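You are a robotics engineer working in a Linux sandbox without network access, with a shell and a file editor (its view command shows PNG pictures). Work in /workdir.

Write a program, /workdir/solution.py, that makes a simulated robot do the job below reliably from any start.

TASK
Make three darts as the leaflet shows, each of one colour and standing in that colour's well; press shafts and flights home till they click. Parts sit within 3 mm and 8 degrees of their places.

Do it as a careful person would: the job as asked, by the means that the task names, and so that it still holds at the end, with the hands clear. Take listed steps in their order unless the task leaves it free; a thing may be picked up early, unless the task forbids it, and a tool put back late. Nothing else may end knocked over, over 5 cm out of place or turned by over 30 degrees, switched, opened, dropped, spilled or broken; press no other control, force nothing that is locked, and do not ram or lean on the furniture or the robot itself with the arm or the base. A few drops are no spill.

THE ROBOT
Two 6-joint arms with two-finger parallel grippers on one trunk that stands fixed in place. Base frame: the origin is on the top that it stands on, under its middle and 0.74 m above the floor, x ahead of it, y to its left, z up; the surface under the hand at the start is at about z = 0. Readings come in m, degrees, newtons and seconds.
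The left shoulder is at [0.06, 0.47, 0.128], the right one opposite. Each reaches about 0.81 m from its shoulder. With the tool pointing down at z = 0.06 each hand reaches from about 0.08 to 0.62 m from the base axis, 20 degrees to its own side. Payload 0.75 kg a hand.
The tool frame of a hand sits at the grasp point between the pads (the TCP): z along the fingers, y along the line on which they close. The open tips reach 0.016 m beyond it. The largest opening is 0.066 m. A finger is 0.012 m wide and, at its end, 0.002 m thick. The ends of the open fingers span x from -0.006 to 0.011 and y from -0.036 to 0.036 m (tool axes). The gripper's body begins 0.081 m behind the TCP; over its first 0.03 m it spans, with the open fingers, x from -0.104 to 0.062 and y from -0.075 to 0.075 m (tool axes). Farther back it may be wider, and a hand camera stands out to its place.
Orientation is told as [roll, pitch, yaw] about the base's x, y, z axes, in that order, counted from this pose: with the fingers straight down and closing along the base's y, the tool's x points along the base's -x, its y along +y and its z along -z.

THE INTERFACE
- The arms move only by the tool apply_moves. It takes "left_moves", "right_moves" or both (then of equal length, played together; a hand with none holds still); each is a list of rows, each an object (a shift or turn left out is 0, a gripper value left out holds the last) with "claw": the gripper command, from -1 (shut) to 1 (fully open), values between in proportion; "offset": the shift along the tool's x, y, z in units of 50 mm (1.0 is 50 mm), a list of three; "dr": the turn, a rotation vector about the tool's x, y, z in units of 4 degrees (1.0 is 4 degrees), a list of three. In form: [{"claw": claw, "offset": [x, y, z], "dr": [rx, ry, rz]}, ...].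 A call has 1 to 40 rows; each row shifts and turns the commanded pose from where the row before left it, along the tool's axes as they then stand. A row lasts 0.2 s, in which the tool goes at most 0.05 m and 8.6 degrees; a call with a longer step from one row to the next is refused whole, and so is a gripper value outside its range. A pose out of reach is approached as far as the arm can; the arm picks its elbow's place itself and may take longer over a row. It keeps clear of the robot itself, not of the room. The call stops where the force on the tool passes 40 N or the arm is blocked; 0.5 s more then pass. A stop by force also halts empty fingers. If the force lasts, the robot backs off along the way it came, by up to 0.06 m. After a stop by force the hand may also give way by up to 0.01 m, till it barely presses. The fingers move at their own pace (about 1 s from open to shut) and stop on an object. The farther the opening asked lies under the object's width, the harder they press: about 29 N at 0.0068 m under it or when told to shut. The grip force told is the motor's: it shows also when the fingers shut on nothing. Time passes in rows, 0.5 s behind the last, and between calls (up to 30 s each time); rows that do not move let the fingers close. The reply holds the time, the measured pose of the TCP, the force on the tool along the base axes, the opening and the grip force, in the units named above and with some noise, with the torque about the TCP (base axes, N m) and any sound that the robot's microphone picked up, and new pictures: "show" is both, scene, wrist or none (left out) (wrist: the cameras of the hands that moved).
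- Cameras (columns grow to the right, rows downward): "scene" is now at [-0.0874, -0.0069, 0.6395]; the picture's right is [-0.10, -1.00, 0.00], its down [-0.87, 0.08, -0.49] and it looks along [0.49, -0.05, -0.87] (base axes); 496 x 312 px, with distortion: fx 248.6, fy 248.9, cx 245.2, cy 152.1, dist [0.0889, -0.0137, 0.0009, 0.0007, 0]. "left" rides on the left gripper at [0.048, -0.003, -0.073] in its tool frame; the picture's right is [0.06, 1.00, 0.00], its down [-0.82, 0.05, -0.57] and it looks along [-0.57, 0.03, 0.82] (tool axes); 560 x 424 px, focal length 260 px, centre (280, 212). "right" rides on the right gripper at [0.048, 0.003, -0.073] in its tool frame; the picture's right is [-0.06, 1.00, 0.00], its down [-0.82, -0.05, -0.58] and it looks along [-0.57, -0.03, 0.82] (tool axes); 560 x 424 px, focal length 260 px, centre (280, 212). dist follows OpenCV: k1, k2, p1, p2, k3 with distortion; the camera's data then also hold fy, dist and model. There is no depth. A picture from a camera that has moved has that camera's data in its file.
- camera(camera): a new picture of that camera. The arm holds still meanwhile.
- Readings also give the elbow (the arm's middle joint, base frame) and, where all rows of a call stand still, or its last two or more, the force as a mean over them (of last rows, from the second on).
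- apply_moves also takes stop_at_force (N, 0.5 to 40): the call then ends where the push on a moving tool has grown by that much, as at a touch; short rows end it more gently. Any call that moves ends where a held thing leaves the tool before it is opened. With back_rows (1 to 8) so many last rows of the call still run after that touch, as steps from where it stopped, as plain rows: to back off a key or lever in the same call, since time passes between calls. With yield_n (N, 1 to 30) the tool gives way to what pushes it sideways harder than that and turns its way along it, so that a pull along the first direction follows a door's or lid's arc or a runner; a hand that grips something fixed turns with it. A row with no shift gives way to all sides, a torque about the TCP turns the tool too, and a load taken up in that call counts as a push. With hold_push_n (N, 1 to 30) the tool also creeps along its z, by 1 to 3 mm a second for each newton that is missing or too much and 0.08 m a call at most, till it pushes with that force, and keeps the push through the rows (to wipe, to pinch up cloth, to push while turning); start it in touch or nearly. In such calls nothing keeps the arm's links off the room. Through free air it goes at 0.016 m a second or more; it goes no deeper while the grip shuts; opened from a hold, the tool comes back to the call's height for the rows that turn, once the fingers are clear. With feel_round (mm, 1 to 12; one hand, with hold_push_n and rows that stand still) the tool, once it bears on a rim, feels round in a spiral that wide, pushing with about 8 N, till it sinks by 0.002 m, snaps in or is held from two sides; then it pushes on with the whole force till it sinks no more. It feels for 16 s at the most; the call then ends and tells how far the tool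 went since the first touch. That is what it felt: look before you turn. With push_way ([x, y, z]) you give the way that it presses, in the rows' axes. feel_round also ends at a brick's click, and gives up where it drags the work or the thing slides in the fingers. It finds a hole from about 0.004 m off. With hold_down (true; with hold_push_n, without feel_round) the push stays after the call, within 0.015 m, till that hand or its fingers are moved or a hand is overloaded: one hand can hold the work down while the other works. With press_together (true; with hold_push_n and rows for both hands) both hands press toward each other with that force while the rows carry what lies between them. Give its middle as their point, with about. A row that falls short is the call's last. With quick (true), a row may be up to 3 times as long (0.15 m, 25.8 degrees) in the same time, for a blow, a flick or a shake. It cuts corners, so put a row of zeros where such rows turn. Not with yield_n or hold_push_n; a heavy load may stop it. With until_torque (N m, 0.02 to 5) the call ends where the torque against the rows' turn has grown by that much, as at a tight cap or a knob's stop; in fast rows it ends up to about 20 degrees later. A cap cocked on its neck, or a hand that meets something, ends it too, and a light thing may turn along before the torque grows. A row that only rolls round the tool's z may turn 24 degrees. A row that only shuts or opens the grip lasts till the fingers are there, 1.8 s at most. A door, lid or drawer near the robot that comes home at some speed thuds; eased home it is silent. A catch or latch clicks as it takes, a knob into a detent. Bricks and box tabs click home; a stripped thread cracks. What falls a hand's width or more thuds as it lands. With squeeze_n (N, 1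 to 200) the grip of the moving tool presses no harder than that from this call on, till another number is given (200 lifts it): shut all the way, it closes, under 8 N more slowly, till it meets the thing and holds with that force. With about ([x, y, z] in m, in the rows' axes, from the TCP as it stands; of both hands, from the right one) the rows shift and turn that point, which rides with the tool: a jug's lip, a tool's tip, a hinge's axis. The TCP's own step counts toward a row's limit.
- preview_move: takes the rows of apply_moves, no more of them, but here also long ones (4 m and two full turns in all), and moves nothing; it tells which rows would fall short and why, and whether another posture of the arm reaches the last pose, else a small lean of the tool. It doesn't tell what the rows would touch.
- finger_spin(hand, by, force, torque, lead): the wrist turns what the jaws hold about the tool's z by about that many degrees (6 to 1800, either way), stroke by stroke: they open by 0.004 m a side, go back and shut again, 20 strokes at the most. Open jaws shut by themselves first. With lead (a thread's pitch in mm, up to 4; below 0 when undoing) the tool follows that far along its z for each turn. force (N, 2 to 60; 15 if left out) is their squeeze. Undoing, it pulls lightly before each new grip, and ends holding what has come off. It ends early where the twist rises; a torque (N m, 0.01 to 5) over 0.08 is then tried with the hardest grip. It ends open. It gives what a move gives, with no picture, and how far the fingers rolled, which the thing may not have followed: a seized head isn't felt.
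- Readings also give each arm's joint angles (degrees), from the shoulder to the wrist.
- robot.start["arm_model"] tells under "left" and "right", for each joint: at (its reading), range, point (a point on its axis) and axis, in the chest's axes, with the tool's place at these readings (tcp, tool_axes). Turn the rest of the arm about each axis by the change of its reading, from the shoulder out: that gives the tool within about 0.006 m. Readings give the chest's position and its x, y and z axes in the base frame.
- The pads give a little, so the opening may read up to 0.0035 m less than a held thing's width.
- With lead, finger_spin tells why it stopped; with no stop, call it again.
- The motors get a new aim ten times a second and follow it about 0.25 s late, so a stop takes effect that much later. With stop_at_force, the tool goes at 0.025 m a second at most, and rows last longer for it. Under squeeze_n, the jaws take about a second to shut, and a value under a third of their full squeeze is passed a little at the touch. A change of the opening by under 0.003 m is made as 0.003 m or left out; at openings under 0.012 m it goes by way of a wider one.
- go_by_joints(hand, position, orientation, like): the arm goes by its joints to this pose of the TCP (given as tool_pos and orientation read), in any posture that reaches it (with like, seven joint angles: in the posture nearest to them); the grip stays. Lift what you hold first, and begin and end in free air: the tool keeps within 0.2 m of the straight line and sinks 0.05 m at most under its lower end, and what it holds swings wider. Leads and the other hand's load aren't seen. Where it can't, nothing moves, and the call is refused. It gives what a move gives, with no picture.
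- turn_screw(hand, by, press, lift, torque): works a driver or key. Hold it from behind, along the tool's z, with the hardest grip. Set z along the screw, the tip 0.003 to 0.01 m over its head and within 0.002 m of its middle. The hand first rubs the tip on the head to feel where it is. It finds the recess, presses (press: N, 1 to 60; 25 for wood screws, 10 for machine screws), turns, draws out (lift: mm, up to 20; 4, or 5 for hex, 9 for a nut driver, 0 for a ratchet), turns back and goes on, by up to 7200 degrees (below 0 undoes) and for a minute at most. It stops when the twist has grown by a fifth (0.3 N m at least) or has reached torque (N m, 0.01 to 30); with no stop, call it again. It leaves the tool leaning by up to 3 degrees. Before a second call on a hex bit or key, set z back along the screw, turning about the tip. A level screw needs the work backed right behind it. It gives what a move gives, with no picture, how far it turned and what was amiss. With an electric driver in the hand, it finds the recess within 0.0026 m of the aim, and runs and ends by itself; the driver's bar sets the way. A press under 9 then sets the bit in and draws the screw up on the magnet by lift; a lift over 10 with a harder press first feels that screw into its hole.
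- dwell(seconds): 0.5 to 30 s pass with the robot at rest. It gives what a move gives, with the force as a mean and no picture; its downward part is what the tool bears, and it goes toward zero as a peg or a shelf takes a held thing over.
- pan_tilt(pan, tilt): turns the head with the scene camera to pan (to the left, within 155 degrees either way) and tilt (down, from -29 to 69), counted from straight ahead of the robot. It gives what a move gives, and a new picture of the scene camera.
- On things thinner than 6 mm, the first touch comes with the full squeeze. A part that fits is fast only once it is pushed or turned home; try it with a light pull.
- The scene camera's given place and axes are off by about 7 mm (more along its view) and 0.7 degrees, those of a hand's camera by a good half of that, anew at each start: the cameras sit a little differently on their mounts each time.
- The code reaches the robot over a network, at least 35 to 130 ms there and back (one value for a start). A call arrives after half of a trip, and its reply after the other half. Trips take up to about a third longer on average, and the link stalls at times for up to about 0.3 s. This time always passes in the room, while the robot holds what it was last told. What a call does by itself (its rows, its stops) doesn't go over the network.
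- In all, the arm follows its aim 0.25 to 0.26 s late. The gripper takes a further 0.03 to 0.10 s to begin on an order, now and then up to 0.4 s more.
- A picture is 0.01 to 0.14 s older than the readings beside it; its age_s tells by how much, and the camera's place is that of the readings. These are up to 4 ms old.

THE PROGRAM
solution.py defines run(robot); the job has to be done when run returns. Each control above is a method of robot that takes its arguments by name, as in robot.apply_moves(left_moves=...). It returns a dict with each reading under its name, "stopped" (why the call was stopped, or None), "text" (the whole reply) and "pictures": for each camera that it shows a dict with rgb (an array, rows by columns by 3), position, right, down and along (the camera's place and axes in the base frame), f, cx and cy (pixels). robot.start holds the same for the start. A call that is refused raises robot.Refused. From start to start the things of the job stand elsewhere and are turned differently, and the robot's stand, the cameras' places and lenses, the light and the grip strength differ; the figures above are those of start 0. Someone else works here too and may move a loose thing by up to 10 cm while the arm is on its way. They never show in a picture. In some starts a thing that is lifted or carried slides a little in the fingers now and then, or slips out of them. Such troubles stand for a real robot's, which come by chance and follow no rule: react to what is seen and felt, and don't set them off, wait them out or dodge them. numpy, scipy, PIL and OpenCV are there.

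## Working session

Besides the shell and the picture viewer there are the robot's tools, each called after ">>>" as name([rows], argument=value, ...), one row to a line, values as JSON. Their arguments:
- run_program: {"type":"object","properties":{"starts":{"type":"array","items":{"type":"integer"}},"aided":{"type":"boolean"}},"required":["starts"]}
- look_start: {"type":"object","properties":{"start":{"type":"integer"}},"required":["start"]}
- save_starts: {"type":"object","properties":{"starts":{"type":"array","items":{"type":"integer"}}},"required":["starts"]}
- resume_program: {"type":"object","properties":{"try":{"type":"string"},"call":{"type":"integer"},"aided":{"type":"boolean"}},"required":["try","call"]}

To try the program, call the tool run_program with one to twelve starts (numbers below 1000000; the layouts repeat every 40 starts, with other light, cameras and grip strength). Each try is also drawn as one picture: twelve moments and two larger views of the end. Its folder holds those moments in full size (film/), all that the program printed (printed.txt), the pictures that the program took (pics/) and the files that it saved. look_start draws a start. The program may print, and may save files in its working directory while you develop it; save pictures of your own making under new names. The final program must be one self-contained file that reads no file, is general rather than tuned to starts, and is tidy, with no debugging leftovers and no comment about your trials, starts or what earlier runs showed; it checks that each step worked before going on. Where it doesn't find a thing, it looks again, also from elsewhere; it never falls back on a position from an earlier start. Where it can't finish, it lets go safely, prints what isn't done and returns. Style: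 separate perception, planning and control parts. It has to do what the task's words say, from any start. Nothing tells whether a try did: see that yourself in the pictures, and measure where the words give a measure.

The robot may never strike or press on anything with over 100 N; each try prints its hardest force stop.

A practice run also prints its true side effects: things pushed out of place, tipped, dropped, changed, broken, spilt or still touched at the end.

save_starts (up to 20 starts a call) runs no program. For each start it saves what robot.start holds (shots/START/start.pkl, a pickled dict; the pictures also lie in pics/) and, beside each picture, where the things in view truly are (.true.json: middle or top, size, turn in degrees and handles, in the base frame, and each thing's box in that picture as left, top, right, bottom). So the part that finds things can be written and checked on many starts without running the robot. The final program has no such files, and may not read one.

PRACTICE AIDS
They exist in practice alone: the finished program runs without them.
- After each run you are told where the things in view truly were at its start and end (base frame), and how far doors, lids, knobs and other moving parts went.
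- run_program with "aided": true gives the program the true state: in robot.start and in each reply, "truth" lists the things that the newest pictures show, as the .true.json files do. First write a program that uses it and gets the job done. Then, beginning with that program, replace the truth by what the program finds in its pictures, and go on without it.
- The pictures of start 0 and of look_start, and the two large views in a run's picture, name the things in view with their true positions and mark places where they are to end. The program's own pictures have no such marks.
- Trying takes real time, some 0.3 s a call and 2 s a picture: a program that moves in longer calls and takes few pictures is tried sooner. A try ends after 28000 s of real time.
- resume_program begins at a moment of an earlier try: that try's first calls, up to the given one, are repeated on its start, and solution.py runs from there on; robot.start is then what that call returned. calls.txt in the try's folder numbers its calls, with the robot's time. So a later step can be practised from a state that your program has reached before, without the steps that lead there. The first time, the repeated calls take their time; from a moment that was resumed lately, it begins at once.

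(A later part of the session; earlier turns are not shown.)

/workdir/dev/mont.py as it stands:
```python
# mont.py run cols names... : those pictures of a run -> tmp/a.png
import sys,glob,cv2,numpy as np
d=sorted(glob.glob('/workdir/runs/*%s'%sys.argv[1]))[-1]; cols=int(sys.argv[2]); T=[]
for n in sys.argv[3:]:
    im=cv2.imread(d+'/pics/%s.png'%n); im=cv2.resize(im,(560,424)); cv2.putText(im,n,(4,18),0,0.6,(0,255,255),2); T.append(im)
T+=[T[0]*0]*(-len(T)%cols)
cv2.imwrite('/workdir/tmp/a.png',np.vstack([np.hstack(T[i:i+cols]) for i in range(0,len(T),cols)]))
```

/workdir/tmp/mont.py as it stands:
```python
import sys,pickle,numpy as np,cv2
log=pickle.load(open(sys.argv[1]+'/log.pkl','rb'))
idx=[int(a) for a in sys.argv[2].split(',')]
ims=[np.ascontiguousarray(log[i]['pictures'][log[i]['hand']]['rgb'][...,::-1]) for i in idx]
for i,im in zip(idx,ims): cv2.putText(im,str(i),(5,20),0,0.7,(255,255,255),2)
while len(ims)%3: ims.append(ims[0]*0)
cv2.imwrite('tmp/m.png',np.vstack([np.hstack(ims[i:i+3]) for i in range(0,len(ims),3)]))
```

```bash
cd /workdir; sed -n 1,420p src/50_parts.py
```

```text
# =============================================================================
# Perception: the parts
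# =============================================================================

FAVOUR = 1.2        # another pose has to explain the pictures this much better than the expected one
PLAIN_EVIDENCE = 0.5        # of which end is which: what one good near view gives at least


@dataclass(eq=False)
class Fit:
    """A pose of a part that is being fitted to pictures.

    The pose may differ from `start` by a twist about `pivot` of the size `spread`.
    For a part in a hand, both are given in that hand's tool frame.
    """
    part: Part
    start: np.ndarray
    pivot: np.ndarray
    spread: np.ndarray
    hand: str = None
    state: np.ndarray = field(default_factory=lambda: np.zeros(6))
    outline: Counter = field(default_factory=Counter)       # per view: how much of it should show
    matched: Counter = field(default_factory=Counter)       # per view: how much of it does show

    def carrier(self, view):
        return view.tools[self.hand] if self.hand else np.eye(4)

    def pose(self):
        return self.pivot @ nudge(self.state) @ invert(self.pivot) @ self.start

    def solid(self, view):
        return self.part.kind.solid.at(self.carrier(view) @ self.pose())

    def adopt(self):
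        """Gives the part the fitted pose."""
        if self.hand:
            self.part.held = self.pose()
        else:
            self.part.pose, self.part.views = self.pose(), [view for view, _ in self.matched.most_common(5)]

    def support(self, views=None):
        """The share of the visible outline that the pictures bear out."""
        views = views or list(self.outline)
        return sum(self.matched[view] for view in views) / (sum(self.outline[view] for view in views) + 2)

    def best_support(self, views):
        return max(self.support([view]) for view in views)


def levelled(kind, pose):
    """The pose of a short part turned about its middle until it is plumb or level, if it nearly is."""
    axis, middle = pose[:3, 2], shift(carry(pose, Z * kind.length / 2))
    true = unit(axis * (Z if abs(axis[2]) > 0.8 else X + Y))
    if not kind.holes or angle_between(axis, true) > 10 * DEG:
        return pose
    return middle @ turn(np.cross(axis, true)) @ invert(middle) @ pose


def resting_fit(part, pose, slack=4 * MM):
    """A fit for a part that stands or lies on something."""
    pose = levelled(part.kind, pose)
    axis = pose[:3, 2]
    if abs(axis[2]) > 0.8:
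        lean = (0.7 if part.kind is WELL or part.kind.holes and not part.dart else 3) * DEG
        spin = 15 * DEG if part.kind is FLIGHT else 1e-6
        return Fit(part, pose, shift(pose[:3, 3]), np.array([slack, slack, MM, lean, lean, spin]))
    pivot = shift(carry(pose, Z * part.kind.length / 2)) @ turn(Z * yaw_of(axis))
    rise, roll, pitch = (2, 12, 4) if part.kind is FLIGHT else (0.7, 1e-6, 2)
    return Fit(part, pose, pivot, np.array([slack, slack, rise * MM, roll * DEG, pitch * DEG, 15 * DEG]))


def part_edges(view, part, pose, reach, hiders, alike):
    """Edges of a part's outline, and of the rim and the mouth of each bored end that faces the camera."""
    kind = part.kind
    found = [find_edges(view, kind.painted.at(pose), part.colour, reach, hiders=hiders, alike=alike)]
    for end in kind.holes:
        facing = unit(view.eye - carry(pose, kind.rims[end].centre)) @ pose[:3, 2] * (2 * end - 1)
        if facing > 0.25:
            face = carry(pose, circle(0.75 * kind.radius, end * kind.length))
            face = face[~np.any([solid.blocks(view.eye, face) for solid in view.hands], axis=0)]
            if len(face):
                shade = np.median(view.sample(view.project(face)[0][None])[0], axis=0)
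                found.append(find_edges(view, kind.rims[end].at(pose), shade, min(reach, 3),
                                        hiders=hiders, alike=alike))
                if facing > 0.4:
                    found.append(find_edges(view, kind.mouths[end].at(pose), shade, min(reach, 3),
                                            hollow=True, hiders=hiders))
    return [edges for edges in found if edges]


def refine(fits, views, scene, reaches=(5, 3, 2, 2)):
    """Fits poses jointly to the edges in the views, and returns their states' covariance.

    Each view may be a little shifted, least of all one of the camera's own load. It may show things
    a little too wide, and each part's body and bore may be a little thicker than its model's.
    """
    fitted = [fit.part for fit in fits]
    still = [(part.colour, part.solid()) for part in scene.others() if part not in fitted]
    rings = [(colour, scene.well(colour).solid()) for colour in COLOURS]
    tops = scene.tops(sunk=MM)
    wobbles = [0.25 + (0.15 * MM if fits[0].hand == view.hand else view.wobble)
               * view.focal / np.linalg.norm(fits[0].solid(view).centre - view.eye) for view in views]
    spread = np.concatenate([fit.spread for fit in fits] + [(size, size, 0.25) for size in wobbles]
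                            + [[0.12 * MM, 0.4 * MM] * len(fits)])
    state = np.zeros(len(spread))
    poses = 6 * len(fits)
    state[:poses] = np.concatenate([fit.state for fit in fits])
    covariance = np.diag(spread ** 2)
    for reach in reaches:
        sightings = []
        for (j, view), (i, fit) in itertools.product(enumerate(views), enumerate(fits)):
            around = still + [(other.part.colour, other.solid(view)) for other in fits if other is not fit]
            hiders = scene.fixtures + [solid for _, solid in around]
            if fit.part.kind is not WELL:
                hiders, around = hiders + tops, around + rings
            for edges in part_edges(view, fit.part, fit.carrier(view) @ fit.pose(), reach + wobbles[j], hiders,
                                    [solid for colour, solid in around if colour == fit.part.colour]):
                rows = np.zeros((len(edges.weights), len(spread)))
                pivot = fit.carrier(view) @ fit.pivot @ shift(fit.state[:3])
                rows[:, 6 * i:6 * i + 6] = edges.rows @ twist_map(pivot)
                rows[:, poses + 3 * j:poses + 3 * j + 3] = np.c_[edges.normals, np.ones(len(rows))]
                rows[:, 2 * (i - len(fits)) + edges.hollow] = edges.swelling
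                sightings.append((fit, view, edges, rows, edges.offsets - rows[:, poses:] @ state[poses:]))
        for fit in fits:
            fit.outline, fit.matched = Counter(), Counter()
        if not sightings:
            break
        step, covariance = robust_step(
            np.vstack([rows for *_, rows, _ in sightings]),
            np.concatenate([offsets for *_, offsets in sightings]),
            np.concatenate([edges.weights * edges.found for _, _, edges, _, _ in sightings]),
            state, spread, reach / 4)
        state += step
        for i, fit in enumerate(fits):
            fit.state = state[6 * i:6 * i + 6].copy()
        for fit, view, edges, rows, offsets in sightings:
            fit.outline[view] += edges.weights.sum()
            fit.matched[view] += edges.weights @ (edges.found & (np.abs(offsets - rows @ step) < 1.2))
    return covariance[:poses, :poses]


def silhouette(view, solid, corner, shape):
    """The pixels that a solid covers in a window of the picture."""
    mask = np.zeros(shape, np.uint8)
    for corners in solid.pieces():
        pixels = np.clip(view.project(corners)[0] - corner, -2000, 2000)
        cv2.fillConvexPoly(mask, cv2.convexHull((pixels * 8).round().astype(np.int32)), 1, shift=3)
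    return mask.astype(bool)


def resting_turns(kind):
    """The ways in which a kind of part may be turned when it rests on a level top: a flight, on one fin or two."""
    yaws = np.arange(0, 180 if kind is COLLAR else 360, 5 if kind is SHAFT else 15) * DEG
    standing = [turn(Z * spin) for spin in kind.spins]
    lying = [turn(Y * (85 if kind is FLIGHT else 90) * DEG) @ turned for turned in standing[::2]]
    return ([turn(Z * yaw) @ turned for yaw in yaws for turned in lying]
            + standing + [turn(Y * np.pi)] * (kind is NOSE))


def poses_for_blob(view, blob, kind, scene):
    """Resting poses of a kind of part that would look like a blob: the likeliest, standing and lying."""
    corner = blob.min(0) - 25
    patch = np.zeros(np.ptp(blob, axis=0)[::-1] + 51, bool)
    patch[tuple((blob - corner).T[::-1])] = True
    rated = []
    for turned in resting_turns(kind):
        solid = kind.painted.at(turned)
        middle = carry(turned, Z * (0.44 * kind.length if kind is FLIGHT else kind.painted.centre[2]))
        for floor in (0.0, BOARD_TOP, STAND_TOP):
            place = view.at_height(blob.mean(0), floor + middle[2] - solid.points[:, 2].min())
            if any(scene.floor(place + aside * 6 * MM) == floor for aside in (X, Y, -X, -Y)):
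                covered = silhouette(view, solid.at(shift(place - middle)), corner, patch.shape)
                rated.append(((covered & patch).sum() / (covered | patch).sum(), floor,
                              shift(place - middle) @ turned))
    chosen = defaultdict(list)
    for overlap, floor, pose in sorted(rated, key=lambda entry: -entry[0]):
        alike = chosen[floor, abs(pose[2, 2]) > 0.9]
        if overlap > 0.3 and len(alike) < 4 and all(np.abs(pose - other)[:3, :3].max() > 0.6 for other in alike):
            alike.append(pose)
    slides = np.arange(-24, 25, 8) * MM if kind is SHAFT else (0,)
    return [pose @ shift(Z * slide) for poses in chosen.values() for pose in poses for slide in slides]


def is_explained(view, blob, colour, scene):
    """Whether a blob shows something known, or something beyond the working area."""
    points = np.array([view.at_height(pixel, -MM) for pixel in blob[::len(blob) // 12]])
    known = [scene.leaflet] + [part.solid() for part in scene.others() if part.colour == colour]
    if colour in COLOURS:
        known.append(RING.at(scene.stand @ shift(WELL_PLACES[colour])))
    covered = np.any([solid.blocks(view.eye, points, 2 * MM) for solid in known + TRUNK + view.hands], axis=0)
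    outside = (np.abs(points[:, :2] - (0.3, 0)) > (0.42, 0.64)).any(1)
    size = np.ptp(blob, axis=0).max() / view.focal * np.linalg.norm(points.mean(0) - view.eye)
    return (covered | outside).mean() > 0.6 or not 6 * MM < size < 0.2


def hole_evidence(part, pose, views, scene):
    """How well the pictures agree that the part's ends are dark just where it has holes.

    Only near views count: from afar a shaded face looks like a hole.
    """
    kind, evidence = part.kind, 0.0
    hiders = scene.things(part) + scene.tops(sunk=MM)
    for view, end in itertools.product(views, (0, 1) if kind.holes else ()):
        face = pose @ shift(Z * end * kind.length)
        sight = view.eye - face[:3, 3]
        size = view.focal * kind.radius * (2 * end - 1) * (face[:3, 2] @ sight) / (sight @ sight)
        if size < 4:
            continue
        points = carry(face, np.vstack([circle(1.2 * MM, 0, 12), circle(0.68 * kind.radius, 0, 12)]))
        pixels = view.project(points)[0]
        hidden = np.any([solid.blocks(view.eye, points, MM) for solid in hiders + view.hands], axis=0)
        shown = (view.frames(pixels) & ~hidden).reshape(2, 12)
        if (shown.sum(1) > 3).all():
            middle, rim = np.log(view.sample(pixels.reshape(2, 12, 2)).mean(2) + 6)
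            darkness = np.quantile(rim[shown[1]], 0.3) - middle[shown[0]].mean()
            evidence += min(size - 3, 8) * np.clip(darkness - 0.15, -0.15, 0.15) * (1 if end in kind.holes else -1)
    return evidence


def plug_evidence(part, pose, views, scene):
    """How well the pictures agree that a shaft's colour ends in a dark plug at its lower end alone."""
    evidence, hiders = 0.0, scene.things(part)
    for view, (along, sign) in itertools.product(views, ((PLUG / 2, 1), (SHAFT.length + PLUG / 2, -1))):
        middle = carry(pose, Z * along)
        points = middle + np.outer((0, 8 * MM, -8 * MM), unit(np.cross(pose[:3, 2], middle - view.eye)))
        pixels = view.project(points)[0]
        hidden = any(solid.blocks(view.eye, points).any() for solid in hiders + view.hands)
        if view.frames(pixels).all() and not hidden:
            rgb = view.sample(pixels[None])[0]
            plug, *sides = np.log(rgb.mean(1) + 6)
            coloured = likeness(part.colour, rgb[0]) > 0.5
            evidence += -0.6 if coloured else 3 * sign * np.clip(min(sides) - plug - 0.2, -0.2, 0.2)
    return evidence


def end_evidence(part, pose, views, scene):
    """How well the pictures agree with a pose as to which end is which."""
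    return (plug_evidence if part.kind is SHAFT else hole_evidence)(part, pose, views, scene)


def rating(fit, scene):
    return sum(fit.matched.values()) * fit.support() + 8 * end_evidence(fit.part, fit.pose(), list(fit.outline), scene)


def is_convincing(fit):
    """Whether two views, or one near one, show most of a fitted outline."""
    good = [fit.matched[view] for view in fit.outline if fit.support([view]) > 0.5]
    return fit.support() > 0.5 and (len(good) > 1 or sum(good) > 14)


def is_sunk(fit, scene):
    """Whether a fitted pose reaches into the top that it should rest on."""
    solid = fit.part.kind.solid.at(fit.pose())
    return solid.points[:, 2].min() < min(map(scene.floor, solid.pieces()[0][::12])) - 4 * MM


def seat_fits(part, seat):
    """Fits for a part that is in its seat or, if it is a nose, cocked there."""
    leans = [0 * Z, *circle(18 * DEG, 0, 6)] if part.kind is NOSE else [0 * Z]
    lean = (3 if part.kind is NOSE else 1) * DEG
    spread = np.array([2 * MM, 2 * MM, 3 * MM, lean, lean, 15 * DEG if part.kind is FLIGHT else 1e-6])
    return [Fit(part, seat @ turn(lean) @ turn(Z * spin), shift(seat[:3, 3]), spread)
            for lean in leans for spin in part.kind.spins]


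def is_seated(pose, seat):
    return (np.linalg.norm((pose - seat)[:3, 3] * (1, 1, 0.7)) < 4 * MM
            and angle_between(pose[:3, 2], Z) < 9 * DEG)


def find_parts(scene, views):
    """Looks in the views for the missing parts: in the rack, in a seat where they were last, or anywhere."""
    def accept(fits, source=None, expected=None):
        for fit in fits:
            if source:
                refine([fit], [source], scene, (4, 3))
            if not source or fit.support() > 0.35:
                refine([fit], views, scene)
        best = max((fit for fit in fits if not (source and is_sunk(fit, scene))),
                   key=lambda fit: rating(fit, scene) * (FAVOUR if fit is expected else 1), default=None)
        found = best is not None and is_convincing(best)
        if found:
            best.adopt()
            if best.part.kind is NOSE and hole_evidence(best.part, best.pose(), views, scene) < -PLAIN_EVIDENCE:
                best.part.pose = end_over_end(NOSE, best.pose())
        return found

    for part, dart in itertools.product(scene.missing(), COLOURS):
        if part.pose is None and part.colour in (dart, 'brass') and scene.wanted(dart) is part.kind:
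            seat = scene.seat(dart)
            if part.last is not None and np.linalg.norm((part.last - seat[:3, 3])[:2]) < 30 * MM:
                fits = seat_fits(part, seat)
                if accept(fits, expected=fits[0]) and is_seated(part.pose, seat):
                    part.dart, part.pose = dart, seat @ turn(Z * yaw_of((invert(seat) @ part.pose)[:, 0]))
    for part in scene.missing():
        if part.kind is SHAFT:
            accept([resting_fit(part, scene.boards[0] @ shift(hole), 1.5 * MM) for hole in RACK_HOLES])
    for colour in (*COLOURS, 'brass'):
        blobs = [(view, blob) for view in views for blob in view.blobs(colour)
                 if view.frames(blob, 1).all()]
        for view, blob in sorted(blobs, key=lambda entry: -len(entry[1])):
            missing = {part.kind: part for part in scene.missing() if part.colour == colour}
            if missing and not is_explained(view, blob, colour, scene):
                accept([resting_fit(part, pose) for part in missing.values()
                        for pose in poses_for_blob(view, blob, part.kind, scene)], view)


def confirm(part, views, scene):
    """Refines a resting part's pose by new views: True if they show it there, False if not, else None."""
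    fit = resting_fit(part, part.pose)
    refine([fit], views, scene)
    if sum(fit.outline.values()) < 8:
        return None
    if fit.support() < 0.4:
        return False
    refine([fit], part.views + views, scene, (3, 2))
    if fit.support(views) < 0.4:
        return False
    fit.adopt()
    return True


def is_gone(part, views, scene):
    """Whether some of the views should show a resting part, and none of them does."""
    fit = resting_fit(part, part.pose)
    refine([fit], views, scene)
    supports = [fit.support([view]) for view in views if fit.outline[view] > 8]
    return bool(supports) and max(supports) < 0.45


def grip_pivot(part):
    """The point where the pads hold a carried part, in the tool's frame."""
    return shift(carry(part.held, Z * (part.kind.lowest_grip + 6 * MM)) * (1, 0, 1))


def slipped(part, slide, swing, spin):
    """A carried part's pose in the tool's frame after sliding, swinging and rolling between the pads."""
    pivot = grip_pivot(part)
    return shift(slide) @ pivot @ turn(Y * swing) @ invert(pivot) @ part.held @ turn(Z * spin)


def held_fit(part, held):
    """A fit for a carried part that sits about so in the tool's frame."""
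    pivot = shift(carry(held @ invert(part.held), grip_pivot(part)[:3, 3]))
    spread = np.array([2 * MM, 0.3 * MM, 2 * MM, 0.7 * DEG, 4 * DEG, 0.7 * DEG])
    if part.kind is FLIGHT:
        pivot[:3, :3] = held[:3, :3] @ turn(Z * (yaw_of(held[1, :2]) - 90 * DEG))[:3, :3]
        spread[5] = 10 * DEG
    return Fit(part, held, pivot, spread, part.hand)


class Patch:
    """Where a view surely shows a carried part's colour near the fingers, and where it surely does not."""

    def __init__(self, view, part, scene):
        self.view, self.part, self.tool = view, part, view.tools[part.hand]
        solid = part.kind.solid.at(self.tool @ part.held)
        pixels, depth = view.project(solid.points)
        margin = 15 * MM * view.focal / depth.mean()
        self.corner, end = np.clip([pixels.min(0) - margin, pixels.max(0) + margin], 0, view.size).astype(int)
        window = tuple(map(slice, self.corner[::-1], end[::-1]))
        rgb, coloured = view.image[window], view.mask(part.colour)[window]
        self.shape = coloured.shape
        alike = [other for other in scene.others() + [scene.well(dart) for dart in COLOURS]
                 if other.colour == part.colour]
        nearer = [other for other in scene.others() if view.project(other.point(1))[1] < depth.max()]
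        self.sure = coloured & ~self.cover([other.solid() for other in alike], 3)
        self.never = (~coloured & (rgb.max(2) > 60) & (rgb.max(2) < 245)
                      & ~self.cover(view.hands + [other.solid() for other in nearer], 2))

    def cover(self, solids, widening):
        mask = np.zeros(self.shape, np.uint8)
        for solid in solids:
            if mask.size and (self.view.project(solid.points)[1] > 2 * MM).all():
                mask |= silhouette(self.view, solid, self.corner, self.shape)
        return cv2.dilate(mask, None, iterations=widening) > 0 if mask.size else mask > 0

    def misfit(self, held):
        """The pixels that speak against a pose in the tool's frame, as a share of those that it covers."""
        if not self.sure.size:
            return 0.0
        covered = silhouette(self.view, self.part.kind.painted.at(self.tool @ held), self.corner, self.shape)
        return np.where(covered, self.never, self.sure).sum() / (covered.sum() + 50)


def measure_held(part, views, scene):
    """Updates how a part sits in the fingers, and tells whether the views show it there.

    If it does not sit about as believed, all the ways in which it may have slipped are tried.
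    """
    def fitted(held):
        fit = held_fit(part, held)
        refine([fit], views, scene, (7, 4, 3, 2))
        return fit

    def doubt(held):
        change = twist_of(invert(grip_pivot(part)) @ held @ invert(part.held) @ grip_pivot(part))
        return (sum(patch.misfit(held) for patch in patches)
                + np.linalg.norm(change[:3]) / (200 * MM) + abs(change[4]) / (200 * DEG))

    def merit(fit):
        return fit.support() - doubt(fit.pose()) + 0.08 * (fit is fits[0])

    patches = [Patch(view, part, scene) for view in views]
    fits = [fitted(part.held)]
    dbg('    held first', fits[0].support(), doubt(fits[0].pose()))
    if merit(fits[0]) < 0.68:
        slides = box(range(-9, 10, 3), (0,), range(-9, 10, 3))
        for swing in np.arange(-36, 37, 9) * DEG:
            fits.append(fitted(min((slipped(part, slide, swing, spin) for slide in slides
                                    for spin in part.kind.spins), key=doubt)))
    best = max(fits, key=merit)
    dbg('    held best', best.support(), doubt(best.pose()), len(fits))
    seen = best.support() > min(0.45, 0.2 + doubt(best.pose())) or best.best_support(views) > 0.65
    if seen:
        best.adopt()
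    return seen


class Alignment:
```

```bash
cd /workdir; dev/py dev/mont.py 046_start1023 3 248_left 254_right 258_right 265_left 265_right 272_right 275_right 281_left 281_right; cat dev/build.sh dev/tail.py dev/st.py
```

```text
#!/bin/bash
# builds dev/lib.py from the sources; with an argument also solution.py (optionally with an extra tail file)
cd /workdir; cat src/*.py > dev/lib.py
if [ "$1" = "sol" ]; then cat dev/lib.py $2 > solution.py; fi

# ---------------- development only ----------------
import pickle, time, traceback
np.set_printoptions(precision=1, suppress=True, linewidth=200)
_LOG = []; _TILES = []; _STATE = {}; _OUT = []
def dbg(*a, watch=None):
    r = _LOG[-1][2] if _LOG else {}
    _OUT.append('%4d %5.1f ' % (len(_LOG), _STATE.get('clock', 0)) + ' '.join('%.2f' % x if isinstance(x, float) else str(x) for x in a))
    if watch:
        part, target, views = watch
        if r.get('truth'):
            errs = []
            for p in (part, target):
                if p is None or not (p.hand or p.pose is not None): continue
                c = carry(views[-1].tools[p.hand] @ p.held if p.hand else p.pose, Z * p.kind.length / 2)
                if p.kind is WELL:
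                    T = [carry(flat_pose(*t['centre'][:2], (t['yaw'] + 90) * DEG), WELL_PLACES[p.colour] + Z * STAND_TOP) for t in r['truth'] if t['name'] == 'dart stand']; tilt = [0]
                else:
                    T = [np.array(t['centre']) for t in r['truth'] if p.kind.name in t['name'] and p.colour in t['name']]; tilt = [t.get('tilt') for t in r['truth'] if p.kind.name in t['name'] and p.colour in t['name']]
                if T: i = np.argmin([np.linalg.norm(c - t) for t in T]); errs.append((c - T[i]) / MM); _OUT[-1] += ' | err %s t%s' % (errs[-1], tilt[i])
            if len(errs) == 2: _OUT[-1] += ' REL %s' % (errs[0] - errs[1])
        for v in views:
            sol = [p.kind.solid.at(v.tools[p.hand] @ p.held if p.hand else p.pose) for p in (part, target) if p is not None and (p.hand or p.pose is not None)]
            c = v.project(target.point(1) if target is not None and target.pose is not None else sol[0].centre)[0]; R, S = 55, 2
            c = np.clip(c, (R, R - 20), v.size - R)
            M = np.array([[S, 0, (R - c[0]) * S], [0, S, (R - c[1]) * S]])
            t = cv2.warpAffine(v.image[..., ::-1], M, (2 * R * S, 2 * R * S), flags=cv2.INTER_CUBIC)
            for so in sol:
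                for q in v.project(visible_outline(v, so)[0])[0]:
                    x, y = (M @ np.r_[q, 1]).round().astype(int)
                    if 0 <= x < 2 * R * S and 0 <= y < 2 * R * S: t[y, x] = 255
            cv2.putText(t, '%d %s' % (len(_LOG), v.hand[0]), (2, 14), 0, 0.5, (0, 255, 255), 1); _TILES.append(t); _STATE.setdefault('tiles', []).append(len(_LOG))
class _Proxy:
    def __init__(self, robot): self._r = robot; self.start = robot.start; self.Refused = robot.Refused
    def __getattr__(self, name):
        f = getattr(self._r, name)
        def call(**k):
            r = f(**k); _LOG.append((name, k, r)); _STATE['clock'] = r.get('clock', _STATE.get('clock', 0)) or 0
            return r
        return call
class _P(pickle.Pickler):
    def persistent_id(self, o):
        if isinstance(o, type) and globals().get(o.__name__) is o: return o.__name__
        if isinstance(o, Kind): return o.name.upper()
        if isinstance(o, _Proxy): return 'robot'
class _U(pickle.Unpickler):
    def persistent_load(self, n): return _STATE['robot'] if n == 'robot' else globals()[n]
def _save(*state):
    if 'robot' in _STATE: _P(open('state%d.pkl' % len(_LOG), 'wb')).dump(state); dbg('saved', len(_LOG))
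def _load(tag, n):
    import glob
    return _U(open(glob.glob('/workdir/runs/*%s*/state%d.pkl' % (tag, n))[0], 'rb')).load()
_run = run
def run(robot):
    t = time.process_time()
    _STATE['robot'] = _Proxy(robot)
    try: _run(_STATE['robot'])
    except BaseException: _OUT.append(traceback.format_exc()); print(traceback.format_exc()[-600:])
    _OUT.append('cpu %.0f s, clock %.0f' % (time.process_time() - t, _STATE['clock']))
    open('trace.txt', 'w').write('\n'.join(_OUT) + '\n')
    open('tiles.txt', 'w').write(' '.join(map(str, _STATE.get('tiles', []))))
    pickle.dump((robot.start, _LOG), open('log.pkl', 'wb'))
    for k in range(0, len(_TILES), 48):
        T = _TILES[k:k + 48]; T += [T[0] * 0] * (-len(T) % 8)
        cv2.imwrite('tiles%d.png' % (k // 48), np.vstack([np.hstack(T[i:i + 8]) for i in range(0, len(T), 8)]))
import sys,pickle,glob,time
sys.path.insert(0,'/workdir/dev')
from lib import *
import lib
np.set_printoptions(precision=1,suppress=True,linewidth=200)
lib.dbg=lambda *a,**k:None
class U(pickle.Unpickler):
    def persistent_load(s,n): return None if n=='robot' else getattr(lib,n)
def rundir(tag): return sorted(glob.glob('/workdir/runs/*%s'%tag))[-1]
def states(tag): return sorted(int(f.split('state')[-1][:-4]) for f in glob.glob(rundir(tag)+'/state*.pkl'))
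def state(tag,n):
    n=max(k for k in states(tag) if k<=n); return U(open(rundir(tag)+'/state%d.pkl'%n,'rb')).load()
def logof(tag): return pickle.load(open(rundir(tag)+'/log.pkl','rb'))[1]
```

View /workdir/tmp/a.png

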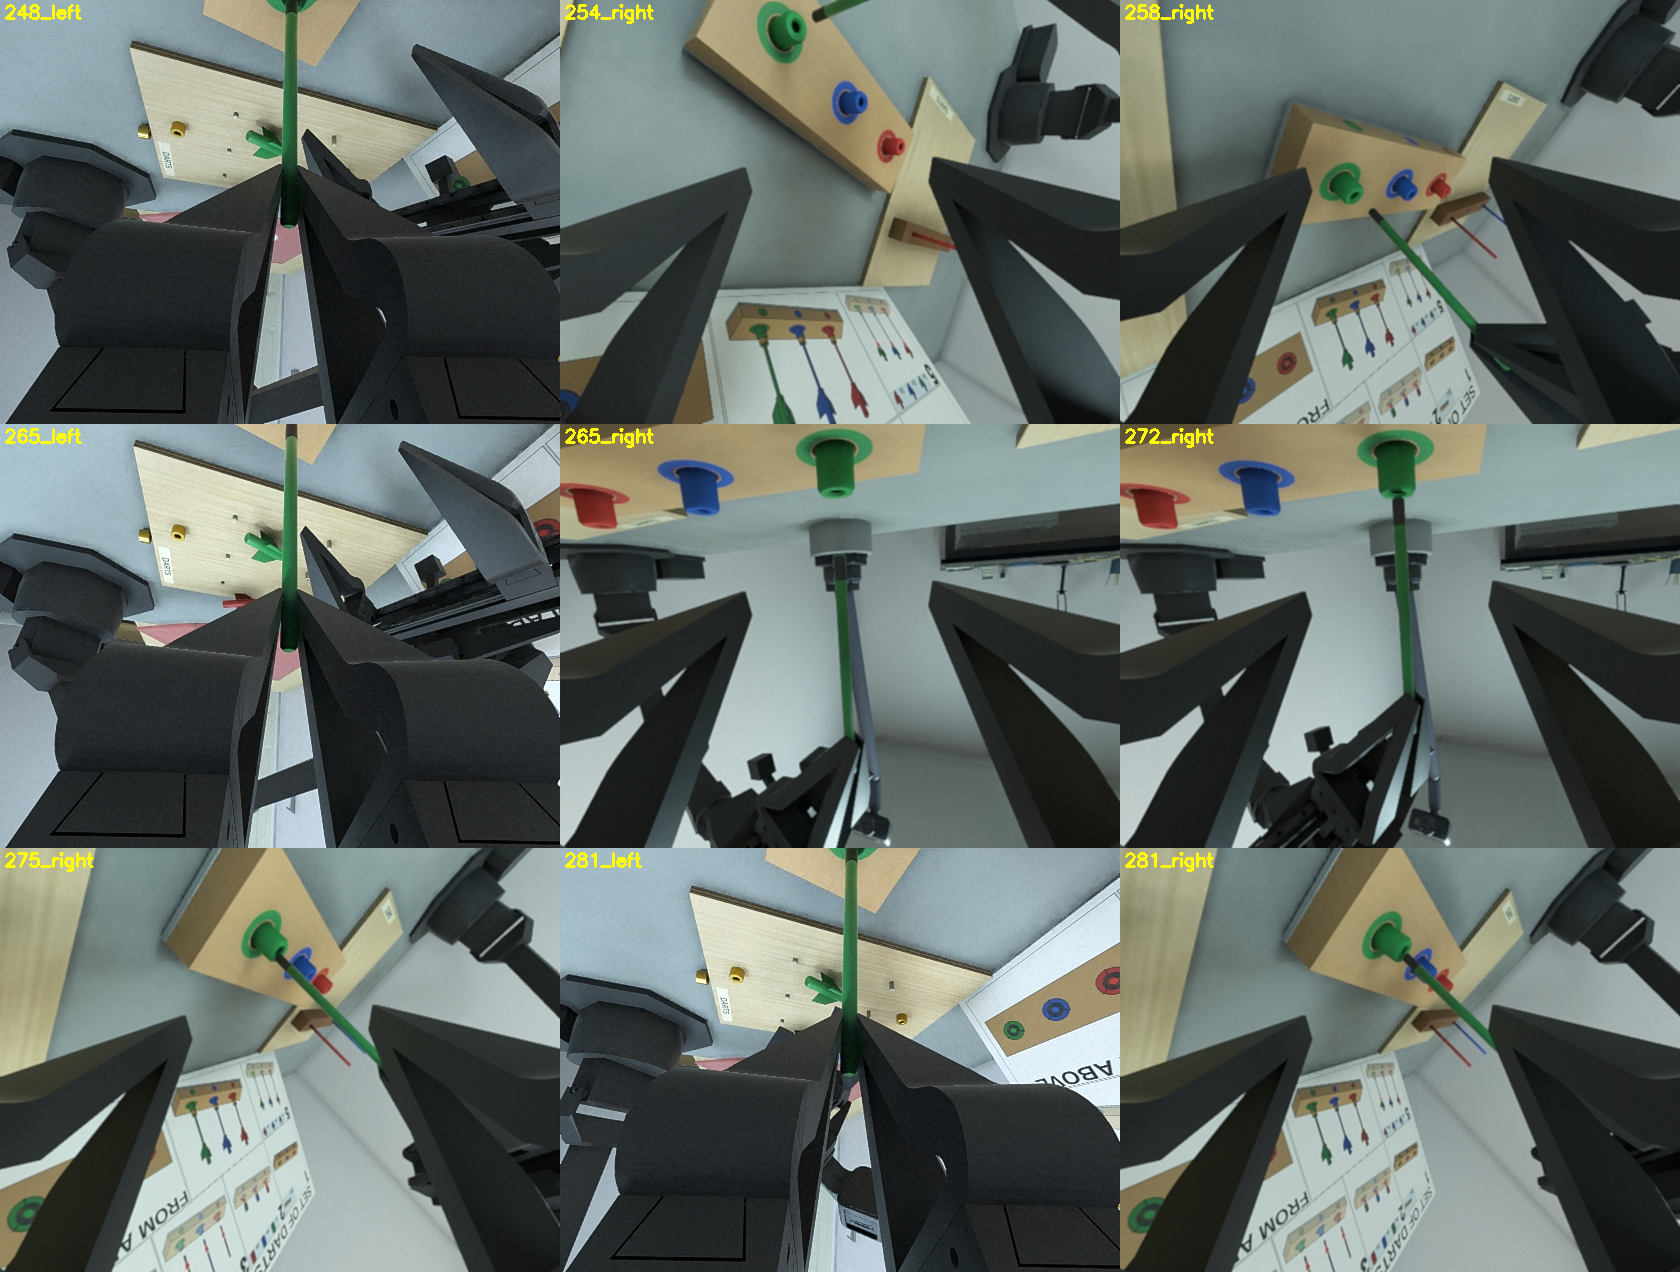

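```bash
cd /workdir; dev/build.sh sol dev/tail.py; wc -l solution.py
```

```text
2868 solution.py
```

>>> run_program(starts=[1023,1021], aided=true)

```text
start 1023: the program ran to its end; ended at 870 s after 574 calls; force stops 0; side effects: none; picture: runs/047_start1023/film.png
truly, at the start (base frame, m): dart stand middle [0.296, -0.03, 0.016], turned -98.0 degrees; red dart nose middle [0.157, 0.009, 0.014], turned -54.0 degrees; brass collar middle [0.431, -0.299, 0.015], turned 135.0 degrees; blue dart nose middle [0.363, 0.183, 0.023], turned -10.0 degrees; brass collar middle [0.215, -0.28, 0.015], turned -89.0 degrees; green dart nose middle [0.157, 0.175, 0.009], turned 89.0 degrees; brass collar middle [0.176, -0.309, 0.007], turned -86.0 degrees; red dart shaft middle [0.389, 0.161, 0.071], turned -89.0 degrees; red dart flight middle [0.304, -0.395, 0.023], turned -72.0 degrees; blue dart shaft middle [0.388, 0.291, 0.071], turned -89.0 degrees; blue dart flight middle [0.4, -0.438, 0.014], turned -170.0 degrees; green dart shaft middle [0.389, 0.226, 0.071], turned -89.0 degrees; green dart flight middle [0.31, -0.255, 0.023], turned -116.0 degrees; shaft board middle [0.328, 0.226, 0.017], turned -90.0 degrees; flight board middle [0.333, -0.305, 0.011], turned -89.0 degrees; dart leaflet middle [0.577, -0.038, 0.133], turned -89.0 degrees
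truly, at the end (base frame, m): dart stand middle [0.296, -0.03, 0.016], turned -98.0 degrees; red dart nose middle [0.306, 0.045, 0.036], turned 62.0 degrees; brass collar middle [0.285, -0.104, 0.056], turned 19.0 degrees; blue dart nose middle [0.295, -0.03, 0.036], turned -97.0 degrees; brass collar middle [0.295, -0.03, 0.056], turned 119.0 degrees; green dart nose middle [0.285, -0.104, 0.036], turned 54.0 degrees; brass collar middle [0.306, 0.044, 0.056], turned 114.0 degrees; red dart shaft middle [0.306, 0.045, 0.096], turned -15.0 degrees; red dart flight middle [0.304, 0.048, 0.166], turned -151.0 degrees; blue dart shaft middle [0.295, -0.03, 0.096], turned -29.0 degrees; blue dart flight middle [0.297, -0.026, 0.166], turned 165.0 degrees; green dart shaft middle [0.285, -0.104, 0.096], turned -16.0 degrees; green dart flight middle [0.287, -0.1, 0.166], turned 152.0 degrees; flight board middle [0.333, -0.306, 0.011], turned -89.0 degrees; shaft board middle [0.328, 0.226, 0.017], turned -89.0 degrees; dart leaflet middle [0.577, -0.038, 0.133], turned -89.0 degrees
Setback with the green dart: the brass collar is not where it was.
All three darts are made.

start 1021: the program ran to its end; ended at 839 s after 533 calls; force stops 0; side effects: none; picture: runs/047_start1021/film.png
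truly, at the start (base frame, m): dart stand middle [0.268, -0.055, 0.016], turned -86.0 degrees; red dart nose middle [0.429, 0.144, 0.023], turned 133.0 degrees; brass collar middle [0.128, 0.038, 0.006], turned -54.0 degrees; blue dart nose middle [0.354, -0.034, 0.014], turned -37.0 degrees; brass collar middle [0.158, -0.111, 0.006], turned -140.0 degrees; green dart nose middle [0.183, 0.225, 0.023], turned 55.0 degrees; brass collar middle [0.184, -0.35, 0.015], turned 58.0 degrees; red dart shaft middle [0.387, 0.153, 0.071], turned -92.0 degrees; red dart flight middle [0.344, -0.427, 0.011], turned 102.0 degrees; blue dart shaft middle [0.391, 0.283, 0.071], turned -92.0 degrees; blue dart flight middle [0.441, -0.306, 0.023], turned 128.0 degrees; green dart shaft middle [0.389, 0.218, 0.071], turned -92.0 degrees; green dart flight middle [0.357, -0.185, 0.014], turned 39.0 degrees; flight board middle [0.313, -0.311, 0.011], turned -92.0 degrees; shaft board middle [0.329, 0.22, 0.017], turned -92.0 degrees; dart leaflet middle [0.568, -0.054, 0.133], turned -92.0 degrees
truly, at the end (base frame, m): dart stand middle [0.268, -0.055, 0.016], turned -86.0 degrees; red dart nose middle [0.263, 0.019, 0.036], turned 160.0 degrees; brass collar middle [0.263, 0.019, 0.056], turned 39.0 degrees; blue dart nose middle [0.267, -0.056, 0.036], turned -36.0 degrees; brass collar middle [0.267, -0.056, 0.056], turned 175.0 degrees; green dart nose middle [0.273, -0.13, 0.036], turned 145.0 degrees; brass collar middle [0.273, -0.13, 0.056], turned -4.0 degrees; red dart shaft middle [0.263, 0.019, 0.096], turned -106.0 degrees; red dart flight middle [0.267, 0.022, 0.166], turned 118.0 degrees; blue dart shaft middle [0.267, -0.056, 0.096], turned 173.0 degrees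; blue dart flight middle [0.271, -0.053, 0.166], turned 123.0 degrees; green dart shaft middle [0.273, -0.13, 0.096], turned 117.0 degrees; green dart flight middle [0.274, -0.126, 0.166], turned 163.0 degrees; flight board middle [0.313, -0.311, 0.011], turned -92.0 degrees; shaft board middle [0.329, 0.22, 0.017], turned -92.0 degrees; dart leaflet middle [0.568, -0.054, 0.133], turned -92.0 degrees
Setback with the green dart: the green nose is not seen where it should be.
Setback with the green dart: the brass collar is not where it was.
All three darts are made.
```

```bash
cd /workdir; cp tmp/final_v11.py solution.py; grep -n "SETBACK" -B22 runs/047_start1021/trace.txt | cut -c1-190 | head -70; echo; grep -n "support green nose" runs/047_start1023/trace.txt | cut -c1-190
```

```text
122- 162 242.4    settle [-0.6  1.  -0.5]
123- 163 244.2    settle [0.  0.3 3.1]
124- 164 246.1    settle [ 0.8 -0.9  3.1]
125- 165 247.9    settle [0.5 0.6 1.9]
126- 166 249.8    settle [-0.6  0.3 -1.6]
127- 167 250.6   reach True moved 0.3 turned 0.1 [-1.1 -0.8 -1.4] | err [ 0.3  3.8 -0.7] t0
128- 168 251.9   grip 4.60 33.00 purchase 24.31
129- 170 253.2   travel right 1 [ 22. -10.  94.   0.  92.   0.] 22.00
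130- 172 255.8   travel left 2 [-69.2  35.3  51.4  -5.6  58.5   6.7] 22.00
131- 174 261.3   travel right 1 [ 26.6  33.   94.1  80.4  82.6 117.6] 22.00
132- 176 268.5     held first 0.87 0.20
133- 176 268.5     held best 0.87 0.20 1
134- 176 268.5    purchase 21.75
135- 176 268.5     register green [-1.1 -0.3] 47.11 0.98
136- 176 268.5     support green shaft [8.1 9.4] [92, 48] [-0.   0.  -0.1] [ 0. -0. -0.]
137- 176 268.5     support green nose [0.  9.3] [42] [ 1.8 -1.1 -0.8] [-0.  -2.5  0. ]
138- 176 268.5   line up [ 1.7  0.3 29.1] lean 0.8 sd [0.2 1.2] | err [3.3 1.  0.3] t1 | err [ 3.1  1.6 -0.8] t0 REL [ 0.2 -0.6  1.1]
139- 177 270.7    settle [-0.   2.9 -6.2]
140- 178 272.6    settle [ 0.1 -0.   0.8]
141- 179 273.4     register green [-0.8 -0.7] 70.05 0.98
142- 179 273.4     support green shaft [9.6 9.6] [92, 48, 87, 71] [0.1 0.1 0.2] [ 0.1  0.1 -0.1]
143- 179 273.4     support green nose [2.4 2.4] [47, 18, 37] [ 0.8 -1.   0. ] [-0.4 -2.4  0. ]
144: 179 273.4 SETBACK green shaft the green nose is not seen where it should be 
--
243- 266 402.8    settle [-0.3 -1.5  0.7]
244- 267 404.7    settle [-0.6  0.8  1.2]
245- 268 406.5    settle [ 0.3 -0.8  3. ]
246- 269 408.4    settle [0.  0.2 4.1]
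247- 270 409.2     register dark [ 0.  -0.7] 38.15 0.78
248- 270 409.2     register red [1.6 1.8] 64.92 1.00
249- 270 409.2     support red shaft [9.3 9.4] [38, 74, 30, 65] [-0.2  0.   0.3] [ 0. -0.  0.]
250- 270 409.2     support red nose [5.9 8. ] [9, 25, 6, 25] [-0.1 -0.3 -1.6] [-1.2  1.8 -0. ]
251- 270 409.2   line up [0.2 0.7 8.2] lean 0.1 sd [0.2 0.2] | err [ 2.1  2.2 -0.3] t0 | err [ 1.6  2.1 -1.6] t0 REL [0.5 0.  1.2]
252- 270 409.2 saved 270
253- 270 409.2    in [0.2 0.7 8.2] [1.9, -5.1, 2.3] 33.30 None
254- 271 410.9    in [ 0.   0.7 -2.6] [-0.2, -1.7, 2.0] 32.50 None
255- 272 412.0    in [ 0.3 -0.3 -4.7] [2.1, -3.8, 1.9] 33.30 None
256- 273 413.0    in [ -0.2  -0.3 -11.8] [1.5, -4.6, 10.3] 32.60 None
257- 273 413.0    in [ -0.2  -0.3 -11.8] [1.5, -4.6, 10.3] 32.60 None
258- 274 413.8    in [ -0.1  -0.3 -11.9] [-2.2, 4.8, 6.5] 33.00 None
259- 275 414.7    in [ -0.3   0.1 -12.1] [-2.2, 6.2, 9.6] 32.90 None
260- 276 415.5    in [ -0.3  -0.  -13.3] [0.6, -2.1, 14.9] 32.80 snap
261- 279 418.9 saved 279
262- 279 418.9 brass collar by right cost 2.1 tilt 34.00
263- 280 418.9   travel right 2 [ 36.5   4.9 125.2   5.2  84.5   4.3] 22.00
264- 283 434.5   reach False moved 0.3 turned 0.0 [ 1.6 -4.7 47.5]
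265: 283 434.5 SETBACK green collar the brass collar is not where it was 

32:  96 136.6     support green nose [8.3 8. ] [47, 35] [ 0.2 -0.1 -0.3] [0.1 0.7 0.2]
43: 104 151.2     support green nose [8.4 7.7] [46, 35, 41, 23] [-0.  -0.1  0.4] [0.2 1.2 0.3]
59: 115 162.5     support green nose [8.6 8.3] [46, 37] [ 0.1  0.  -0.6] [ 0.2 -2.1  0.2]
66: 119 169.3     support green nose [8.4 9. ] [45, 36, 39, 22] [ 0.1 -0.  -0.5] [ 0.2 -1.3  0.2]
161: 200 290.9     support green nose [0.  9.2] [46] [ 0.7 -0.9 -0.2] [-0.3 -1.5  0. ]
171: 206 301.9     support green nose [0.  8.9] [44, 44] [ 1.2 -0.6 -0.5] [-0.7 -2.   0. ]
176: 209 308.1     support green nose [2.1 7.3] [45, 8, 45, 10, 32] [-0.8 -0.2 -1.3] [-0.7 -2.   0. ]
183: 213 314.7     support green nose [3.7 7. ] [45, 3, 45, 3, 32, 4, 33] [-0.9  0.3 -2.2] [-0.9 -2.6  0. ]
```

```bash
cd /workdir; ls dev; grep -l "_LOG\|logof" dev/*.py; sed -n 262,285p runs/047_start1021/trace.txt | cut -c1-170; cat dev/audit.py
```

```text
al.py
audit.py
base0.py
build.sh
cal0.py
cal1.py
cal2.py
cmp.sh
design.py
dline.py
endchk.py
final.py
fitfin.py
fitfing.py
harvest.py
harvest2.py
hole_data.py
k.sh
last.py
lib.py
mkfail.py
mkline.py
mont.py
ov.py
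py
recal.py
rect.py
replay.py
rerun.py
snap.py
st.py
stats.py
sub.py
t1.py
t2.py
tail.py
talign.py
tcal.py
tcover.py
tfollow.py
th3.py
th4.py
th5.py
th6.py
th7.py
theld.py
theld2.py
tile.py
tline.py
tnear.py
tparts.py
tplan.py
tr.sh
truth.py
tsize.py
tstand.py
tsurv.py
vfing.py
vline.py
vline2.py
why.py
zoom.py
dev/al.py
dev/audit.py
dev/endchk.py
dev/hole_data.py
dev/snap.py
dev/st.py
dev/t1.py
dev/t2.py
dev/tail.py
dev/tfollow.py
dev/th3.py
dev/th4.py
dev/th5.py
dev/th6.py
 279 418.9 brass collar by right cost 2.1 tilt 34.00
 280 418.9   travel right 2 [ 36.5   4.9 125.2   5.2  84.5   4.3] 22.00
 283 434.5   reach False moved 0.3 turned 0.0 [ 1.6 -4.7 47.5]
 283 434.5 SETBACK green collar the brass collar is not where it was 
 286 436.2   travel right 1 [  6.6  -1.4 108.4  17.8 106.9  25.8] 22.00
 288 439.8   search brass collar [ 187.4 -349.6   33.5] 1 [ 243.7 -311.3   13.8] None
 288 439.8 saved 288
 288 439.8 brass collar by right cost 2.1 tilt 0.00
 289 439.8   travel right 1 [ 39.7 -12.8 135.8   1.1  57.9  24.1] 22.00
 292 455.1   reach True moved 0.9 turned 0.0 [ 0.7 -2.2 46.5]
 294 458.2    settle [ 0.9 -0.1  0.3]
 295 459.1   reach True moved 0.8 turned 0.0 [ 0.6  0.8 -0.9] | err [2.9 1.  0.4] t0
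 296 460.2   grip 13.40 33.00 purchase 9.50
 298 461.4   travel left 1 [-22. -10.  94.   0.  92.   0.] 22.00
 300 464.8   travel right 2 [ 56.9   8.3  84.6   1.2  87.9 101.2] 22.00
 302 468.0   travel left 1 [-44.9  29.3  61.2 -32.8  80.7  77.2] 22.00
 304 473.1     register dark [-0.9  1.3] 7.69 0.32
 304 473.1     held first 0.78 0.18
 304 473.1     held best 0.78 0.18 1
 304 473.1    purchase 10.00
 304 473.1     support brass collar [7.9 7.7] [53, 7] [0.  0.  0.2] [ 0.1  0.1 -0. ]
 304 473.1     support green shaft [9.2 9.7] [24, 61] [ 1.5 -2.8  0.8] [ 0.1  0.1 -0. ]
 304 473.1   line up [-0.8  2.7 22.5] lean 2.4 sd [0.1 0.4] | err [1.8 1.9 1.4] t1 | err [2.3 1.5 1.6] t0 REL [-0.4  0.4 -0.2]
 305 475.1    settle [ 0.5  0.1 -0. ]
# audit.py tags : end state from the last truths, events, and things that moved away from the hands (aided runs)
from st import *
import re
for tag in sys.argv[1:]:
    log=logof(tag); L=open(rundir(tag)+'/trace.txt').read().split('\n'); last={}; col=[]; moves=[]; fmax=0
    for i,(n,k,r) in enumerate(log):
        if 'left_tool_pos' not in r: continue
        fmax=max(fmax,*(np.linalg.norm(r[h+'_contact_force']) for h in HANDS))
        T=r.get('truth',[]) if k.get('show') else []
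        for t in T:
            c=np.array(t['centre'])
            if 'collar' in t['name']: continue
            if t['name'] in last:
                j,c0,t0=last[t['name']]
                d=np.linalg.norm(c-c0)
                held=any(x[2][h+'_grip_force']>2 and min(np.linalg.norm(x[2][h+'_tool_pos']-p) for p in (c,c0))<0.075 for x in log[max(j-1,0):i+1] if 'left_tool_pos' in x[2] for h in HANDS)
                if d>0.0035 and not held: moves.append('%s@%d-%d:%.0f'%(t['name'].replace('dart ',''),j+1,i+1,d/MM))
            last[t['name']]=(i,c,t.get('tilt'))
        c=[np.array(t['centre']) for t in T if 'collar' in t['name']]
        if len(c)==3: col=c
    ok=len(col)==3
    for d in COLOURS:
        n,s,f=(last['%s dart %s'%(d,k)][1] for k in ('nose','shaft','flight'))
        ok&=abs(n[2]-.036)<.0011 and abs(s[2]-.096)<.0011 and abs(f[2]-.166)<.0011 and any(np.linalg.norm(c-n-(0,0,.02))<.0025 for c in col) and all(last['%s dart %s'%(d,k)][2]<=2 for k in ('nose','shaft','flight'))
    cnt={w:sum(w in l for l in L) for w in ('DETOUR','FREE','JAM','NOCLICK','EASED','TOUCH','entered?','survey')}
    print(tag[-7:],'OK' if ok else 'BAD','F%.0f'%fmax,' '.join('%s%d'%(w[:3],c) for w,c in cnt.items() if c-(w=='survey')),'|',*moves,'|',*[re.sub(r' +',' ',l)[:75] for l in L if 'SETBACK' in l][:4])
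```

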